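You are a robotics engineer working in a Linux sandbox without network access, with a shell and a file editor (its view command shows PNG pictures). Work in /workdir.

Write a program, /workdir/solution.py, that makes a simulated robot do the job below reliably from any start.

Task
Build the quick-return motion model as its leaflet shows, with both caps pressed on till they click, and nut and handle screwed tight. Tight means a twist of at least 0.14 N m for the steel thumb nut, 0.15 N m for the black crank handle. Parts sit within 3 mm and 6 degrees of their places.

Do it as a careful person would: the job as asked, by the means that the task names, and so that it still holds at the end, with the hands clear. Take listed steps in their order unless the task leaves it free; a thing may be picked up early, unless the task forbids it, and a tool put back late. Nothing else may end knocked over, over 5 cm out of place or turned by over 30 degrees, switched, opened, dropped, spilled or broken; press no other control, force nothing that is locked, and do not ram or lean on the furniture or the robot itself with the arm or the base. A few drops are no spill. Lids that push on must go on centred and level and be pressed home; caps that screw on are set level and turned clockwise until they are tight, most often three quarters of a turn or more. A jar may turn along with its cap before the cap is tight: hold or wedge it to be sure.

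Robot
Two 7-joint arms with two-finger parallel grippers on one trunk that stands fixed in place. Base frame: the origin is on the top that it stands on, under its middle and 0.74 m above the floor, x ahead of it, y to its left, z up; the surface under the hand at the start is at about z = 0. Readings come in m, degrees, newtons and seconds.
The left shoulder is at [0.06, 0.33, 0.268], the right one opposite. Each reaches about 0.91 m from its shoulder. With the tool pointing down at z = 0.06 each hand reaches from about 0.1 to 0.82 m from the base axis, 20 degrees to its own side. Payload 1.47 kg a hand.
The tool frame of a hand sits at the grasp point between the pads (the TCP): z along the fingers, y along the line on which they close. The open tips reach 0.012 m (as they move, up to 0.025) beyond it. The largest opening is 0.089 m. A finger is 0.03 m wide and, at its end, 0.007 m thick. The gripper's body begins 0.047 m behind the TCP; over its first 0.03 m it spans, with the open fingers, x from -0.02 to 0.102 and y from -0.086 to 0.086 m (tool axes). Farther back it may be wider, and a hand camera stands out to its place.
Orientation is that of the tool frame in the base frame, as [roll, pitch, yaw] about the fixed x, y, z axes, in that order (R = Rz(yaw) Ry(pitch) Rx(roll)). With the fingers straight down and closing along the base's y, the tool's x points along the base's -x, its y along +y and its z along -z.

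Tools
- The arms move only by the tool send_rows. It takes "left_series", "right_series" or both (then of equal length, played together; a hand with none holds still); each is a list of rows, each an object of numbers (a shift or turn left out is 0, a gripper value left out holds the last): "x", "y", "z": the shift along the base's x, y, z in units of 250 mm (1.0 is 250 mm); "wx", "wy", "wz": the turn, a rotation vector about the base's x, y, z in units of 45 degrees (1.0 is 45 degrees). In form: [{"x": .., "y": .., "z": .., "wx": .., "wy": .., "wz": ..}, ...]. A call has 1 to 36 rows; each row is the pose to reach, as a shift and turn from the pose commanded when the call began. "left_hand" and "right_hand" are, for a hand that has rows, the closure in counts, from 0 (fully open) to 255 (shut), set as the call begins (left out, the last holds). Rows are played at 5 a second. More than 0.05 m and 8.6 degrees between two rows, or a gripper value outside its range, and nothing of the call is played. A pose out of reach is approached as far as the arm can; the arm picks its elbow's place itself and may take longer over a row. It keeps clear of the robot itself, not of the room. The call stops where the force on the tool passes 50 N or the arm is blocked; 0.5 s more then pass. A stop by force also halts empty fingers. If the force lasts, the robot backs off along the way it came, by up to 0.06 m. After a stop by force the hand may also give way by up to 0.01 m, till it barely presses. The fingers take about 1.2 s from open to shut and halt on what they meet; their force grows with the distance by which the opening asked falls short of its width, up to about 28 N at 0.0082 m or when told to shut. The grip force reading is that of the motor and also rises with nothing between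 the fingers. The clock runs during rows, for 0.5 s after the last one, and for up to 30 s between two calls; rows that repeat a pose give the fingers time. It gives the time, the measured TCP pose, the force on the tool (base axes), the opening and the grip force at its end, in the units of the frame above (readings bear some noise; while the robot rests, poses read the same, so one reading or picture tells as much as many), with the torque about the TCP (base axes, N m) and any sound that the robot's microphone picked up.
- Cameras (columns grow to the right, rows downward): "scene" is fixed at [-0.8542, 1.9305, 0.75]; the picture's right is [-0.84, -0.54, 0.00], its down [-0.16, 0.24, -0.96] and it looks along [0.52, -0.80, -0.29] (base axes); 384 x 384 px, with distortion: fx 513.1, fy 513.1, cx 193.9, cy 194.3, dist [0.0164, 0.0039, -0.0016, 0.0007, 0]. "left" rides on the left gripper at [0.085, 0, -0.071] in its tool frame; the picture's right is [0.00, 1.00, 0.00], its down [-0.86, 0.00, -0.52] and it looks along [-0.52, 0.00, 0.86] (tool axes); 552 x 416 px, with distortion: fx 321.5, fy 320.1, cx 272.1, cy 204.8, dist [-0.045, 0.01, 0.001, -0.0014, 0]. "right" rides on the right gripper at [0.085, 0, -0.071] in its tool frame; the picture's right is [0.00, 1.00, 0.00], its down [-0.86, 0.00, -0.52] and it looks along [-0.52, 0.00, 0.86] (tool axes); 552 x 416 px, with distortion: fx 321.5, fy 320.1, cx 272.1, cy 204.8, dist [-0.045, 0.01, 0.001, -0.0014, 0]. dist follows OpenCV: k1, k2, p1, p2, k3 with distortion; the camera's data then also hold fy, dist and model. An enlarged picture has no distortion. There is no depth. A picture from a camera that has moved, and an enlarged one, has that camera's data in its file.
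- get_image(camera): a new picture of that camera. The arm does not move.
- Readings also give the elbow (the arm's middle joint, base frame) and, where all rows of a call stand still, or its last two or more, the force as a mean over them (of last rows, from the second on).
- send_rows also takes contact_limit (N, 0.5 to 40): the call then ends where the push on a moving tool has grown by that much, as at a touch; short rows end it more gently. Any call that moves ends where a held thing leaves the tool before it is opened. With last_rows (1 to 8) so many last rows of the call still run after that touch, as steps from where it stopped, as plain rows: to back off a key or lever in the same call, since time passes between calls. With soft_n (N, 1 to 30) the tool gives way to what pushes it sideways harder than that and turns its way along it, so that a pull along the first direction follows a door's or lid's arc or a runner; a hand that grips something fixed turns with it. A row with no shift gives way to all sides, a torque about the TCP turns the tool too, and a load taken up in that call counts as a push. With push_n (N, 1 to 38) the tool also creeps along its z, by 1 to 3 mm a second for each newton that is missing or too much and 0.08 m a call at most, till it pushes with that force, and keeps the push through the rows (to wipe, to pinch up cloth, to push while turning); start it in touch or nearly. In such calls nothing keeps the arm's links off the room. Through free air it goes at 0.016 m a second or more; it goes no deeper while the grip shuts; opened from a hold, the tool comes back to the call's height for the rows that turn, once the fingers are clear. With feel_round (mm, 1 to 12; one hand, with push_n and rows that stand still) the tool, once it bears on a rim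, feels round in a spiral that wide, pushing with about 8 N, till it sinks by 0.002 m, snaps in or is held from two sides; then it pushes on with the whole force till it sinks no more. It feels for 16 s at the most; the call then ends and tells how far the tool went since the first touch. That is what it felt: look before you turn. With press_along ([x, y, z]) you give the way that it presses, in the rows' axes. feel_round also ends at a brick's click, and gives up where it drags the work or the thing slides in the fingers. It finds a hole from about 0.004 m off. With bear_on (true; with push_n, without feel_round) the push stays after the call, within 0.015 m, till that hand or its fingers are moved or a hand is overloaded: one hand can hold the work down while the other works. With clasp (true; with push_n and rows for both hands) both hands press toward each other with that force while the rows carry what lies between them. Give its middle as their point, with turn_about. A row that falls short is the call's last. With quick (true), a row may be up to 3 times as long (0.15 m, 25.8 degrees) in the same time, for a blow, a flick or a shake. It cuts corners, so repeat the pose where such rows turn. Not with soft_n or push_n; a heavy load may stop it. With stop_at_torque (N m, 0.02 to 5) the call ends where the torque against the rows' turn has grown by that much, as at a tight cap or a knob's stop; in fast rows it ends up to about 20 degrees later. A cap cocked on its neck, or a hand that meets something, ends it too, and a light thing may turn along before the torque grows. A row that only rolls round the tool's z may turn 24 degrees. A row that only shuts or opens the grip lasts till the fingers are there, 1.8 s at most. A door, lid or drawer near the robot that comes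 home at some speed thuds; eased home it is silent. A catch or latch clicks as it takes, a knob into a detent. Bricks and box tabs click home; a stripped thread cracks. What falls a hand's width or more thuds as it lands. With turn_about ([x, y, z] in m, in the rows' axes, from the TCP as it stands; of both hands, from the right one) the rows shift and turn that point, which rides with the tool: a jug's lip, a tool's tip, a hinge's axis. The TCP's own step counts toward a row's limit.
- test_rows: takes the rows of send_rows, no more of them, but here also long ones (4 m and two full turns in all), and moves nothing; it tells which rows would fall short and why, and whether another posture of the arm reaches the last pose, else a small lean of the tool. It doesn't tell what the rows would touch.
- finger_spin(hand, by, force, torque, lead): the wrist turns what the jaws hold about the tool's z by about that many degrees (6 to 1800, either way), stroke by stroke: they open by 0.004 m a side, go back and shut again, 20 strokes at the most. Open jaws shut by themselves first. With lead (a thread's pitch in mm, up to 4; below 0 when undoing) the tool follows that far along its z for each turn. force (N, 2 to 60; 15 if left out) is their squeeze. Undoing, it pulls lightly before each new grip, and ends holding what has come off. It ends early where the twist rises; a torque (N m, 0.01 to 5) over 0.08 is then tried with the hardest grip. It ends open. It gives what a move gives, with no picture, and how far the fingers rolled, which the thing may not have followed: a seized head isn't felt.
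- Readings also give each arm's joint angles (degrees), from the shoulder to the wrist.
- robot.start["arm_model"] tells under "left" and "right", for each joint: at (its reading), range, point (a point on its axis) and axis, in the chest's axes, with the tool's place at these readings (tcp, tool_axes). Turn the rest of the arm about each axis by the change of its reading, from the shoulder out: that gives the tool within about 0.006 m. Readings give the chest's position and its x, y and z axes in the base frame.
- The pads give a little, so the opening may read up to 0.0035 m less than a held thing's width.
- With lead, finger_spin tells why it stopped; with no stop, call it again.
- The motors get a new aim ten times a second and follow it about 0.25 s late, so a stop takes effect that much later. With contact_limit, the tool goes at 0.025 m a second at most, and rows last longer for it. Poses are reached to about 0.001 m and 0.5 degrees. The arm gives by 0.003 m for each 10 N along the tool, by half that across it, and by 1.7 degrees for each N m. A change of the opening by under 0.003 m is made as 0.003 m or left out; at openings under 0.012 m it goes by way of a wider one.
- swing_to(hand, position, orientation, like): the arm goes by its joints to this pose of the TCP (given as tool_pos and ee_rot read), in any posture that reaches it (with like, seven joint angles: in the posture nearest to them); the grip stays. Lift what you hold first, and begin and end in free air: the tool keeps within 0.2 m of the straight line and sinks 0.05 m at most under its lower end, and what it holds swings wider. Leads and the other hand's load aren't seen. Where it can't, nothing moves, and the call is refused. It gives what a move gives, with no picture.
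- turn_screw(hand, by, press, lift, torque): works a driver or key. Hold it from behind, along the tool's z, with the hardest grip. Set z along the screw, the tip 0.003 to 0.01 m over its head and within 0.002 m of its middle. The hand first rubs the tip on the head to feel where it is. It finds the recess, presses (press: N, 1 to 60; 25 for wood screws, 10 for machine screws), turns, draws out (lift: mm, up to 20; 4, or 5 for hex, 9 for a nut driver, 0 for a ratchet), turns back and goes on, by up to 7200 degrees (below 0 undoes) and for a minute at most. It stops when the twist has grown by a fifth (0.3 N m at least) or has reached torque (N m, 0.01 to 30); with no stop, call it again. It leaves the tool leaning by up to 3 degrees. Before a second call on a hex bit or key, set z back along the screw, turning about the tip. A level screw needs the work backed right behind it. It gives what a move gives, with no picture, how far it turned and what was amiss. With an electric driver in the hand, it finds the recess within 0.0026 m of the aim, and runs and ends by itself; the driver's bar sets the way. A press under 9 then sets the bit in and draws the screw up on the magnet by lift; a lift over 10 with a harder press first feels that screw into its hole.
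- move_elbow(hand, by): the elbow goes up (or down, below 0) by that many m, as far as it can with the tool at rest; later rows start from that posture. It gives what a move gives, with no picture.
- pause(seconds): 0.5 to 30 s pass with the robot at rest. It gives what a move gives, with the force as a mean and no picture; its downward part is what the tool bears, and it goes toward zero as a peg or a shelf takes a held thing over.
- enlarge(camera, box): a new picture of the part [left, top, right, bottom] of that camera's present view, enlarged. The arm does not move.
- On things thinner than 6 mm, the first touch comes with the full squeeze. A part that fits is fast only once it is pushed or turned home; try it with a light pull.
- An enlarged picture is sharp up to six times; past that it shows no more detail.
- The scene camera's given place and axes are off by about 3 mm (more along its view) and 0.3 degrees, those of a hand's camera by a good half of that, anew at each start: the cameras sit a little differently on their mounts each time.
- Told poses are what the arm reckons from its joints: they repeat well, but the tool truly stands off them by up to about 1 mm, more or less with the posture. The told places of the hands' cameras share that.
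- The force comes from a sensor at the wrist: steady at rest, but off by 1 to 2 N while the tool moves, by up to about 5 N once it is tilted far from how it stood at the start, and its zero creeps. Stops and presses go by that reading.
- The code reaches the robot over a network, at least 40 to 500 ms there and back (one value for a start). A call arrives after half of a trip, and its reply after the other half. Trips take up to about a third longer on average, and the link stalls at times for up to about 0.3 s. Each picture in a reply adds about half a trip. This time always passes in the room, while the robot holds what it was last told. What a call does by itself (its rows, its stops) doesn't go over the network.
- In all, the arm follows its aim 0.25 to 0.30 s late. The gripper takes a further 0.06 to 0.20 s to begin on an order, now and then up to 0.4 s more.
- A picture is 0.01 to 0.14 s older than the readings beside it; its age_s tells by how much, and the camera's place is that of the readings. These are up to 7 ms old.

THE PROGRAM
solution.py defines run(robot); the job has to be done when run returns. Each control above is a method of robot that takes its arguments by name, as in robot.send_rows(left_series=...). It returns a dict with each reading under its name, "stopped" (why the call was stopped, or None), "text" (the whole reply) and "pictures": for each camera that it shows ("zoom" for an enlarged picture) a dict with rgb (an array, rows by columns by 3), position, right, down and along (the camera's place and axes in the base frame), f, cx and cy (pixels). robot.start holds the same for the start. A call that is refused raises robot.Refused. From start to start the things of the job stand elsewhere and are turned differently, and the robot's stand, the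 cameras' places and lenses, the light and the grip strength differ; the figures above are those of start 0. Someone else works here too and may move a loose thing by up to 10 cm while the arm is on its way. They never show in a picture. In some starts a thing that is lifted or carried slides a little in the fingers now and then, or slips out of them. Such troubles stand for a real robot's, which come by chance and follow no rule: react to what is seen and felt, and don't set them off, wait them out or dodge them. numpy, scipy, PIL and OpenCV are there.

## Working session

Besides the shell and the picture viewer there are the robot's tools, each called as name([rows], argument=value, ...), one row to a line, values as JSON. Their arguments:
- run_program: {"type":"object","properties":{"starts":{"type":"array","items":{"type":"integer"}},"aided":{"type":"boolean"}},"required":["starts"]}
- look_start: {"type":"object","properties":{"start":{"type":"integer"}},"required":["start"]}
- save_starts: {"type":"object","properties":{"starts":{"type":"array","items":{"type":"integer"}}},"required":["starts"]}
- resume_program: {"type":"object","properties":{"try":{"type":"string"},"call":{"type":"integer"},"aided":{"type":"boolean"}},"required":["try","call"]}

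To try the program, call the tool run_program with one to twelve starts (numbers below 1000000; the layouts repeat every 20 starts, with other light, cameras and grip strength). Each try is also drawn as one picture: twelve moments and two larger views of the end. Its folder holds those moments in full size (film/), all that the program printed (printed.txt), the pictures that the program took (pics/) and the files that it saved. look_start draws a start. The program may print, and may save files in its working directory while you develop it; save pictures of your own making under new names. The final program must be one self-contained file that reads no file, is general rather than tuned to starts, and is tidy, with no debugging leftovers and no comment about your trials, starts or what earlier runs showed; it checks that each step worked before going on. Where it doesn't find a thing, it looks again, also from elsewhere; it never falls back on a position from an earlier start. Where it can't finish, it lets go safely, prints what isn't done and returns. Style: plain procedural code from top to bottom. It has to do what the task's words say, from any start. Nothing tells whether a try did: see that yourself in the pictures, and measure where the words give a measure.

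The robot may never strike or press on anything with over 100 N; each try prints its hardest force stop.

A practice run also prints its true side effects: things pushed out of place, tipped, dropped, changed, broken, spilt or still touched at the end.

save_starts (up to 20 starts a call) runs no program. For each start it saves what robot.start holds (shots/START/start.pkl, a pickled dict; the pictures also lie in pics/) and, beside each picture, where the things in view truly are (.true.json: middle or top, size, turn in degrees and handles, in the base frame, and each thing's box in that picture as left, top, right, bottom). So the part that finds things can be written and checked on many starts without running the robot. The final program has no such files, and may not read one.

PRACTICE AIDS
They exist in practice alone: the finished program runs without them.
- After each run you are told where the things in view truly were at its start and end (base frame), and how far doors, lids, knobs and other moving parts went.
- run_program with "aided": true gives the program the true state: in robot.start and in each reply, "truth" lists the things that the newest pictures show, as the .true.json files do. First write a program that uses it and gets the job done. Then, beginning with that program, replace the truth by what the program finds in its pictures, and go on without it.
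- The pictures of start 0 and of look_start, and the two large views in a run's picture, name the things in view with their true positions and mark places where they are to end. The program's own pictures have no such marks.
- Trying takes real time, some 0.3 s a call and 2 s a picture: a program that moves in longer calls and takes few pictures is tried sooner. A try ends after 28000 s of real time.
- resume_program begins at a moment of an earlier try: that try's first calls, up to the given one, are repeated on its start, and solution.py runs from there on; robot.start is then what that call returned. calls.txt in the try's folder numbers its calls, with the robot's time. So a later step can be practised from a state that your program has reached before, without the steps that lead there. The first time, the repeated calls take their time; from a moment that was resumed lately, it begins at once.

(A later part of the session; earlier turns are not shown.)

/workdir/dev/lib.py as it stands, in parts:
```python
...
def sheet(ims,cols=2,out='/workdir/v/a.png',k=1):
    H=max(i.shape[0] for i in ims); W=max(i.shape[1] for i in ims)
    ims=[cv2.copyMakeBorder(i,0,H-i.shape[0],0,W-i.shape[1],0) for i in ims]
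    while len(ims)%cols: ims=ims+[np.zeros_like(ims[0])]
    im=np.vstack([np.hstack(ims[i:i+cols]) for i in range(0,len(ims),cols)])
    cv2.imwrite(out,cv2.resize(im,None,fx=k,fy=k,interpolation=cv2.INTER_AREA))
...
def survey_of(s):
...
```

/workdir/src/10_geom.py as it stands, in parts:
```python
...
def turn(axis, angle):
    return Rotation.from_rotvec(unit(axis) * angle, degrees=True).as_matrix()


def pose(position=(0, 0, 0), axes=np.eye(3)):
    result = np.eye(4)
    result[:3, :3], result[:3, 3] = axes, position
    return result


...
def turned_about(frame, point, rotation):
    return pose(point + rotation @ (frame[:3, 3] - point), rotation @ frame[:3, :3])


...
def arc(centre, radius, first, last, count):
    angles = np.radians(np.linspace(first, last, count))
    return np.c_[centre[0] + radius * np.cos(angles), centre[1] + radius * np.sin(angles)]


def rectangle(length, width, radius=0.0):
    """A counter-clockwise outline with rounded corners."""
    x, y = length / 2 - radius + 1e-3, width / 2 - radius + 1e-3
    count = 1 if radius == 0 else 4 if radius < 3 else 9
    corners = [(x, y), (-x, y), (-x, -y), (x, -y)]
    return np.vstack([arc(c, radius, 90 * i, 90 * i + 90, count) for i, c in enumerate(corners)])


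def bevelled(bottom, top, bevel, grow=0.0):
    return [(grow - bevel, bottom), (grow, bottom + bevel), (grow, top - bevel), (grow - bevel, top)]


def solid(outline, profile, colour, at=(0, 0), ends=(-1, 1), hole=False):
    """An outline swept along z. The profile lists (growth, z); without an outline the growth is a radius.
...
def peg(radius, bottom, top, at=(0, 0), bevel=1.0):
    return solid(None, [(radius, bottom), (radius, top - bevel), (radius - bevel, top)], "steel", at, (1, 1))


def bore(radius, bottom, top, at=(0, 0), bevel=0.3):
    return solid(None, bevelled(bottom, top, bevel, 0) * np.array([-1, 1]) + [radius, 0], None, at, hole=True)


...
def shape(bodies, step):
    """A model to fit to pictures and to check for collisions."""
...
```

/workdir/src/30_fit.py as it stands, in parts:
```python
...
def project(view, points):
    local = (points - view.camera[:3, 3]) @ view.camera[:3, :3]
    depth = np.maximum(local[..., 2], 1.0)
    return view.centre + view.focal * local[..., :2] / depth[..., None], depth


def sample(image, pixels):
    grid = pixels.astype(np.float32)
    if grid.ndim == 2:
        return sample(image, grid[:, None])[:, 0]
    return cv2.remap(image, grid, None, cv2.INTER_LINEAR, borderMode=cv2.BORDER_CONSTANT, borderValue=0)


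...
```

View /workdir/v/a.png

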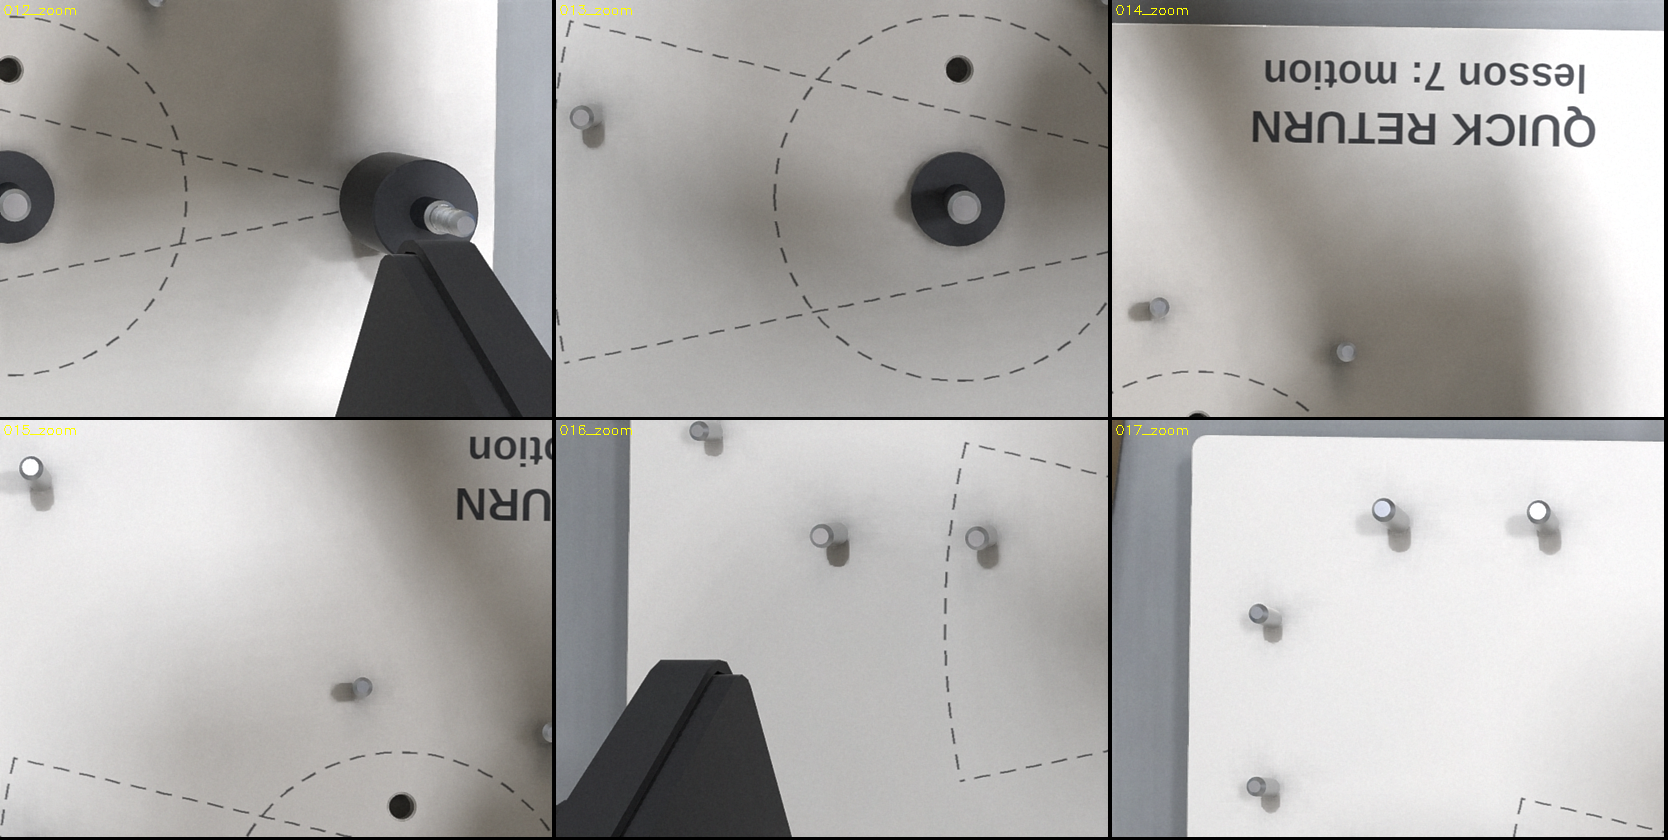

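View /workdir/v/b.png

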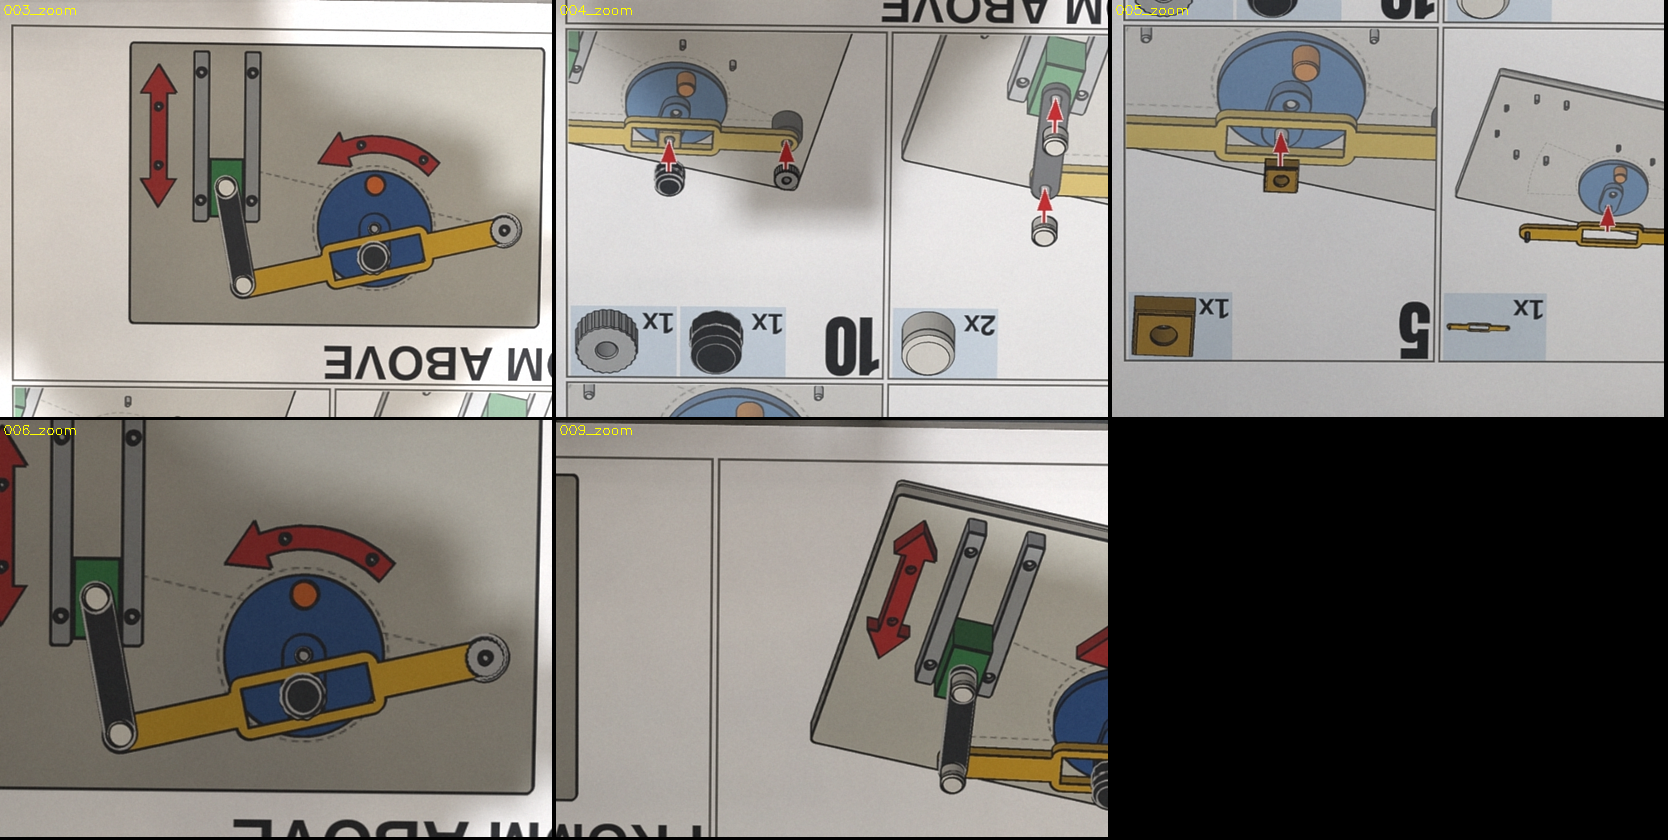

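```bash
cd /workdir; cat > src/20_parts.py <<'E'
# ---------------------------------------------------------------- the kit

BOARD_TOP, TRAY_TOP = 16.0, 8.0
AXLE, PIVOT, TIMING_HOLE = np.array([-30.0, 32.0]), np.array([-130.0, 32.0]), np.array([-30.0, -1.0])
CRANK, ARM_LENGTH, LINK_LENGTH = 22.0, 205.0, 75.0
RAM_TRACK, RAIL_TRACKS, RAIL_MIDDLE, ARROW_PLACE = 84.0, (64.5, 103.5), -36.0, (136.0, -36.0)
WHEEL_LEVEL, ARM_LEVEL, LINK_LEVEL = 19.0, 37.0, 46.0


def stud(bottom, shoulder, top, at):
    return solid(None, [(4, bottom), (4, shoulder - 0.5), (3.5, shoulder), (3, shoulder + 0.01), (3, top - 1), (2, top)],
                 "steel", at, (1, 1))


def polar(radius, angle, centre=(0, 0)):
    return arc(centre, radius, angle, angle, 1)[0]


def board_bodies():
    rail_pegs = [(x, RAIL_MIDDLE + y) for x in RAIL_TRACKS for y in (-48, 48)]
    arrow_pegs = [np.add(ARROW_PLACE, (0, y)) for y in (-22, 22)] + [polar(64, a, AXLE) for a in (-125, -80)]
    return [solid(rectangle(316, 212, 4), [(0, 0), (0, BOARD_TOP - 0.6), (-0.6, BOARD_TOP)], "white"),
            solid(None, [(12, BOARD_TOP), (12, WHEEL_LEVEL)], "black", AXLE, (1, 1)), peg(4, WHEEL_LEVEL, 35, AXLE),
            solid(None, [(13, BOARD_TOP), (13, ARM_LEVEL - 0.3), (12.7, ARM_LEVEL)], "black", PIVOT, (1, 1)),
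            stud(ARM_LEVEL, 46, 56, PIVOT),
            solid(None, [(3.15, 6), (3.15, BOARD_TOP - 0.3), (3.45, BOARD_TOP)], None, TIMING_HOLE, (1, 1), True),
            *[peg(3, BOARD_TOP, 28, at) for at in rail_pegs], *[peg(2.5, BOARD_TOP, 25, at) for at in arrow_pegs]]


def wheel_bodies():
    return [solid(None, bevelled(0, 8, 0.4, 44), "blue"),
            solid(rectangle(46, 24, 12), [(0, 8), (0, 17.7), (-0.3, 18)], "blue", (CRANK / 2, 0), (1, 1)),
            stud(18, 28, 38, (CRANK, 0)), bore(4.25, 0, 18), bore(3.25, 0, 8, (-33, 0))]


def arm_bodies():
    half = np.vstack([arc((ARM_LENGTH, 0), 10, 0, 90, 7), [(144, 10)], arc((137, 10.5), 7, 0, 90, 5),
                      arc((70, 10.5), 7, 90, 180, 5), [(63, 10)], arc((0, 0), 10, 90, 180, 7)])
    return [solid(np.vstack([half, half[-2:0:-1] * (1, -1)]), bevelled(0, 8, 0.4), "yellow"),
            peg(3, 8, 23, (ARM_LENGTH, 0)), bore(4.25, 0, 8, bevel=0.4),
            solid(rectangle(67, 20.8), bevelled(0, 8, -0.4), None, (103.5, 0), hole=True)]


def block_bodies():
    lower = [(-1.3, 0), (-1, 0.3), (-1, 1.3), (-0.4, 1.31), (0, 1.7)]
    return [solid(rectangle(20, 20), lower + [(grow, 10 - z) for grow, z in lower[::-1]], "brass"), bore(4.28, 0, 10)]


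def double_arrow_bodies():
    half = np.array([(54, 0), (32, 14), (32, 6.5), (-32, 6.5), (-32, 14)])
    return [solid(np.vstack([half, -half]), bevelled(0, 12, 0.3), "red"), *[bore(2.8, 0, 12, (x, 0)) for x in (-22, 22)]]


def curved_arrow_bodies():
    outline = np.vstack([arc((0, 0), 70.5, -135, -68.7, 16), polar(78.2, -68.7), polar(66.3, -47.3), polar(49.8, -68.7),
                         arc((0, 0), 57.5, -68.7, -135, 16)])
    return [solid(outline, bevelled(0, 12, 0.3), "red"), *[bore(2.8, 0, 12, polar(64, a)) for a in (-125, -80)]]


def faces(width, length, bottom, top, at=(0, 0), angle=0.0, cost=0.0):
    """Two opposite faces that the fingers can take; they run along the x axis of the frame."""
    spots = np.meshgrid(np.linspace(-length / 2, length / 2, 7), [0], np.linspace(-0.45, 0.45, 9) * (top - bottom))
    return Record(frame=pose((*at, (bottom + top) / 2), turn(Z, angle)), width=width, length=length, cost=cost,
                  height=top - bottom, spots=np.reshape(spots, (3, -1)).T)


def round_faces(radius, bottom, top):
    return [faces(2 * radius, 0, bottom, top, angle=angle) for angle in range(0, 180, 15)]


def kind(name, bodies, step, grips=(), spins=1, flips=False, lies=False):
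    """A kind of thing. spins: in how many ways it looks the same when turned about z (0 for a round thing);
    flips: it is the same upside down; lies: it can rest on its side."""
    model = shape(bodies, step)
    turns = [turn(Z, 360 / (spins or 24) * i) for i in range(spins or 24)]
    turns += [turn(X, 180) @ rotation for rotation in turns if flips]
    middle = model.centre if flips else np.zeros(3)
    return Record(name=name, model=model, grips=grips, round=spins == 0, flips=flips, lies=lies,
                  alike=[turned_about(np.eye(4), middle, rotation) for rotation in turns],
                  cloud=np.vstack([model.edge[model.crease][::2], model.skin[::2]]))


BOARD = kind("motion board", board_bodies(), 1.5)
TRAY = kind("parts board", [solid(rectangle(260, 320), [(0, 0), (0, TRAY_TOP)], "sky")], 4.0, spins=2)
REST = kind("wooden rest", [solid(rectangle(30, 8), [(0, 0), (0, 10)], "wood")], 1.0, spins=2)
HOLDER = kind("pin holder", [solid(None, [(8, 0), (8, 19)], "wood"), bore(3.5, 0, 19)], 1.0, spins=0)
WHEEL = kind("crank wheel", wheel_bodies(), 1.5, [faces(24, 22, 8, 18, (CRANK / 2, 0))])
PIN = kind("timing pin", [solid(None, [(8, 19), (8, 34), (7, 35)], "orange"),
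                          solid(None, [(1.8, 0), (3, 1.2), (3, 19)], "steel", ends=(-1, -1))],
           0.7, round_faces(8, 19, 34), spins=0, lies=True)
ARM = kind("slotted arm", arm_bodies(), 1.5,
           [faces(35, 28, 0, 8, (x, 0), cost=cost) for x, cost in ((103, 0.1), (86, 0), (121, 0.3))]
           + [faces(20, 28, 0, 8, (x, 0), cost=cost) for x, cost in ((42, 0.4), (164, 0.9))])
BLOCK = kind("slide block", block_bodies(), 0.7, [faces(20, 19, 1.5, 8.5, angle=a) for a in (0, 90)],
             spins=4, flips=True, lies=True)
RAIL = kind("guide rail", [solid(rectangle(128, 12, 1), bevelled(0, 14, 0.5), "steel"),
                           *[bore(3.2, 0, 14, (x, 0), 0.5) for x in (-48, 48)]],
            1.0, [faces(12, 28, 0, 14, (x, 0), cost=abs(x) / 40) for x in (0, -18, 18, -36, 36)], spins=2, flips=True)
RAM = kind("ram", [solid(rectangle(44, 26), [(-0.3, 0), (0, 0.3), (0, 29.2), (-0.8, 30)], "green"), peg(3, 30, 44)],
           1.0, [faces(26, 28, 14, 29), faces(44, 25, 14, 29, angle=90, cost=0.3)], spins=2, lies=True)
LINK = kind("link", [solid(rectangle(93, 18, 9), bevelled(0, 6, 0.4), "black"),
                     *[bore(3.3, 0, 6, (x, 0), 0.4) for x in (-LINK_LENGTH / 2, LINK_LENGTH / 2)]],
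            1.0, [faces(18, 28, 0, 6, (x, 0), cost=abs(x) / 20) for x in (0, -4, 4, -14, 14)], spins=2, flips=True)
CAP = kind("push cap", [solid(None, [(7.5, 0), (8, 0.5), (8, 11.5), (6.5, 13)], "white"),
                        solid(None, [(3.7, 0), (3.1, 0.6), (3.1, 9)], None, ends=(-1, -1), hole=True)],
           0.7, round_faces(8, 0.5, 11.5), spins=0, lies=True)
NUT = kind("thumb nut", [solid(None, bevelled(3, 13, 0.3, 10.7), "steel"),
                         solid(None, [(7, 0), (7.5, 0.5), (7.5, 3)], "steel", ends=(-1, -1)), bore(3.3, 0, 13, bevel=0.7)],
           0.7, round_faces(10.7, 3, 13), spins=0, lies=True)
HANDLE = kind("crank handle", [solid(None, [(12.6, 0), (12.9, 0.3), (12.9, 10.8), (12.4, 11.1), (12.4, 19), (9.4, 22)],
                                     "black"),
                               solid(None, [(3.9, 0), (3.3, 0.6), (3.3, 12)], None, ends=(-1, -1), hole=True)],
              0.7, round_faces(12.9, 0.5, 19), spins=0, lies=True)
DOUBLE_ARROW = kind("double arrow", double_arrow_bodies(), 1.0,
                    [faces(13, 28, 0, 12, (x, 0), cost=abs(x) / 30) for x in (0, -12, 12)], spins=2, flips=True)
CURVED_ARROW = kind("curved arrow", curved_arrow_bodies(), 1.0,
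                    [faces(14.6, 28, 0, 12, polar(63.2, a), a + 90, abs(a + 100) / 40) for a in range(-120, -85, 5)])


E
cat > dev/d1.py <<'E'
exec(open('/workdir/dev/lib.py').read())
for k in (BOARD,TRAY,REST,HOLDER,WHEEL,PIN,ARM,BLOCK,RAIL,RAM,LINK,CAP,NUT,HANDLE,DOUBLE_ARROW,CURVED_ARROW): print(k.name,len(k.model.edge),len(k.model.skin),len(k.cloud),k.model.centre)
vs,ts=survey_of(35)
for t in ts: print(t['name'],np.array(t['centre'])*1000,t['size'],t['yaw'],t['tilt'])
E
time python3 dev/d1.py
```

```text
motion board 6594 65412 34329 [ 0.  0. 28.]
parts board 588 10980 5784 [0. 0. 4.]
wooden rest 192 1240 716 [0. 0. 5.]
pin holder 1584 1682 937 [0.  0.  9.5]
crank wheel 3176 7588 4488 [ 0.  0. 19.]
timing pin 1968 2436 1326 [ 0.   0.  17.5]
slotted arm 2790 6736 4398 [102.5   0.   11.3]
slide block 1684 3454 2385 [0. 0. 5.]
guide rail 2288 7408 4420 [0. 0. 7.]
ram 1080 6787 3766 [ 0.  0. 22.]
link 1640 4592 2822 [0. 0. 3.]
push cap 1536 1841 1053 [0.  0.  6.5]
thumb nut 2088 3298 1985 [0.  0.  6.5]
crank handle 2688 5162 2905 [ 0.  0. 11.]
double arrow 1990 6546 3956 [0. 0. 6.]
curved arrow 2147 5694 3427 [ -2.44 -56.76   6.  ]
motion board [ 279. -100.   28.] [0.316, 0.212, 0.056] -90.0 0
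blue crank wheel [247. 252.  27.] [0.088, 0.088, 0.038] 112.0 0
orange timing pin [489. 318.  26.] [0.016, 0.016, 0.035] -77.0 0
yellow slotted arm [400. 393.  20.] [0.225, 0.035, 0.023] -3.0 0
brass slide block [461. 248.  13.] [0.02, 0.02, 0.01] -139.0 0
guide rail [ 239. -396.   15.] [0.012, 0.128, 0.014] 79.0 0
guide rail [ 396. -364.   15.] [0.012, 0.128, 0.014] 4.0 0
green ram [ 342. -360.   30.] [0.026, 0.044, 0.044] 82.0 0
black link [ 265. -486.   21.] [0.093, 0.018, 0.006] 1.0 0
curved red arrow [ 355. -544.   12.] [0.094, 0.033, 0.012] -160.0 16
double red arrow [ 477. -437.   14.] [0.028, 0.108, 0.012] 62.0 0
white push cap [459. 173.  15.] [0.016, 0.016, 0.013] -93.0 0
white push cap [336. 338.  15.] [0.016, 0.016, 0.013] -116.0 0
steel thumb nut [337. 274.  15.] [0.022, 0.022, 0.013] -15.0 0
black crank handle [405. 176.  19.] [0.026, 0.026, 0.022] 168.0 0
motion model leaflet [626. -90. 133.] [0.42, 0.193, 0.265] -90.0 0
parts board [349. 273.  14.] [0.26, 0.32, 0.027] -93.0 0
parts board [ 349. -407.    9.] [0.26, 0.32, 0.018] -89.0 0
real	0m0.713s
user	0m0.749s
sys	0m0.147s
```

```bash
cd /workdir; cat > dev/d2.py <<'E'
exec(open('/workdir/dev/lib.py').read())
import collections
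C=collections.defaultdict(list); crops=collections.defaultdict(list)
for s in range(20,40):
    vs,ts=survey_of(s)
    for v in vs:
        if abs(v.y)>400: continue
        b=[t for t in ts if t['name']=='motion board'][0]
        for t in ts:
            c=np.array(t['centre'])*1000; n=t['name']
            if abs(c[1]-v.y)>(150 if 'board' in n else 200) or 'leaflet' in n: continue
            px=project(v,c)[0]
            if not sample(v.free,px[None])[0]: continue
            if any(k in n for k in('cap','nut','handle','block','pin')): crops[n].append(cv2.getRectSubPix(v.rgb,(90,90),tuple(map(float,px))))
            if t['tilt']>5: continue
            off={'yellow slotted arm':(-70,0),'blue crank wheel':(28,0),'brass slide block':(6,6),'green ram':(0,13),'steel thumb nut':(7,0),'curved red arrow':(0,-7),'parts board':(110,140),'motion board':(20,80)}.get(n,(0,0))
            top={'yellow slotted arm':8,'blue crank wheel':8,'green ram':30,'parts board':8,'motion board':16}.get(n,(t['foot_top_z'][1]-t['foot_top_z'][0])*1000)
            p=c*(1,1,0)+turn(Z,t['yaw'])@np.r_[off,top+t['foot_top_z'][0]*1000]
            px=project(v,p)[0]
            if sample(v.free,px[None])[0]: C[n].append(cv2.getRectSubPix(v.rgb,(3,3),tuple(map(float,px))).mean((0,1)))
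        px=project(v,np.array([(520,v.y+d,0) for d in (-100,0,100)],float))[0]
        C['table']+=list(sample(v.rgb,px))
for n,c in C.items():
    c=np.array(c)+4; f=np.c_[np.log(c[:,0]/c[:,1]),np.log(c[:,2]/c[:,1]),c.max(1)/100]
    print(f'{n:22s}',len(c),'r/g',np.percentile(f[:,0],[3,15,50,85,97]),'b/g',np.percentile(f[:,1],[3,15,50,85,97]),'L',np.percentile(f[:,2],[3,50,97]))
ims=[]
for n,c in crops.items(): ims+=[np.clip(i[:,:,::-1],0,255).astype(np.uint8) for i in c[:54 if 'cap' in n else 18]]
sheet(ims,18)
E
time python3 dev/d2.py
```

```text
guide rail             39 r/g [-0.01 -0.    0.03  0.07  0.08] b/g [-0.11 -0.07 -0.01  0.03  0.05] L [1.11 2.03 2.89]
black link             13 r/g [-0.01 -0.01  0.04  0.06  0.11] b/g [-0.08 -0.04  0.    0.02  0.03] L [0.42 0.55 1.13]
curved red arrow       22 r/g [0.75 0.91 1.   1.11 1.23] b/g [-0.18 -0.13 -0.09 -0.04 -0.02] L [1.45 1.89 2.4 ]
double red arrow       10 r/g [0.83 0.86 0.97 1.09 1.14] b/g [-0.12 -0.11 -0.09 -0.05 -0.03] L [1.32 1.97 2.46]
parts board            39 r/g [-0.37 -0.19 -0.12 -0.09  0.02] b/g [-0.35  0.01  0.1   0.14  0.16] L [0.94 1.52 1.75]
table                  240 r/g [-0.05 -0.01  0.03  0.06  0.11] b/g [-0.11 -0.07 -0.04  0.01  0.04] L [0.77 1.23 1.7 ]
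orange timing pin      30 r/g [0.22 0.3  0.47 0.59 0.64] b/g [-0.88 -0.75 -0.57 -0.33 -0.26] L [1.45 1.84 2.24]
steel thumb nut        13 r/g [-0.05 -0.01 -0.    0.04  0.08] b/g [-0.08 -0.03 -0.    0.03  0.05] L [1.24 1.96 2.42]
black crank handle     22 r/g [-0.04 -0.02  0.02  0.06  0.07] b/g [-0.04 -0.03 -0.    0.06  0.07] L [0.63 0.78 0.93]
motion board           24 r/g [0.   0.01 0.04 0.07 0.1 ] b/g [-0.11 -0.08 -0.05 -0.02 -0.01] L [1.6  2.01 2.33]
green ram              20 r/g [-0.65 -0.61 -0.49 -0.37 -0.27] b/g [-0.53 -0.48 -0.44 -0.36 -0.29] L [0.88 1.39 1.88]
blue crank wheel       15 r/g [-0.43 -0.41 -0.3  -0.2  -0.12] b/g [0.24 0.28 0.35 0.4  0.45] L [1.28 1.47 2.07]
yellow slotted arm     16 r/g [0.02 0.07 0.14 0.23 0.26] b/g [-1.05 -0.92 -0.76 -0.62 -0.52] L [1.58 1.95 2.33]
brass slide block      22 r/g [0.05 0.1  0.22 0.31 0.34] b/g [-1.15 -1.11 -1.02 -0.85 -0.55] L [1.11 1.8  2.13]
white push cap         46 r/g [-0.04 -0.03  0.    0.06  0.07] b/g [-0.06 -0.05 -0.01  0.    0.02] L [1.76 2.   2.47]
real	0m4.284s
user	0m3.475s
sys	0m0.696s
```

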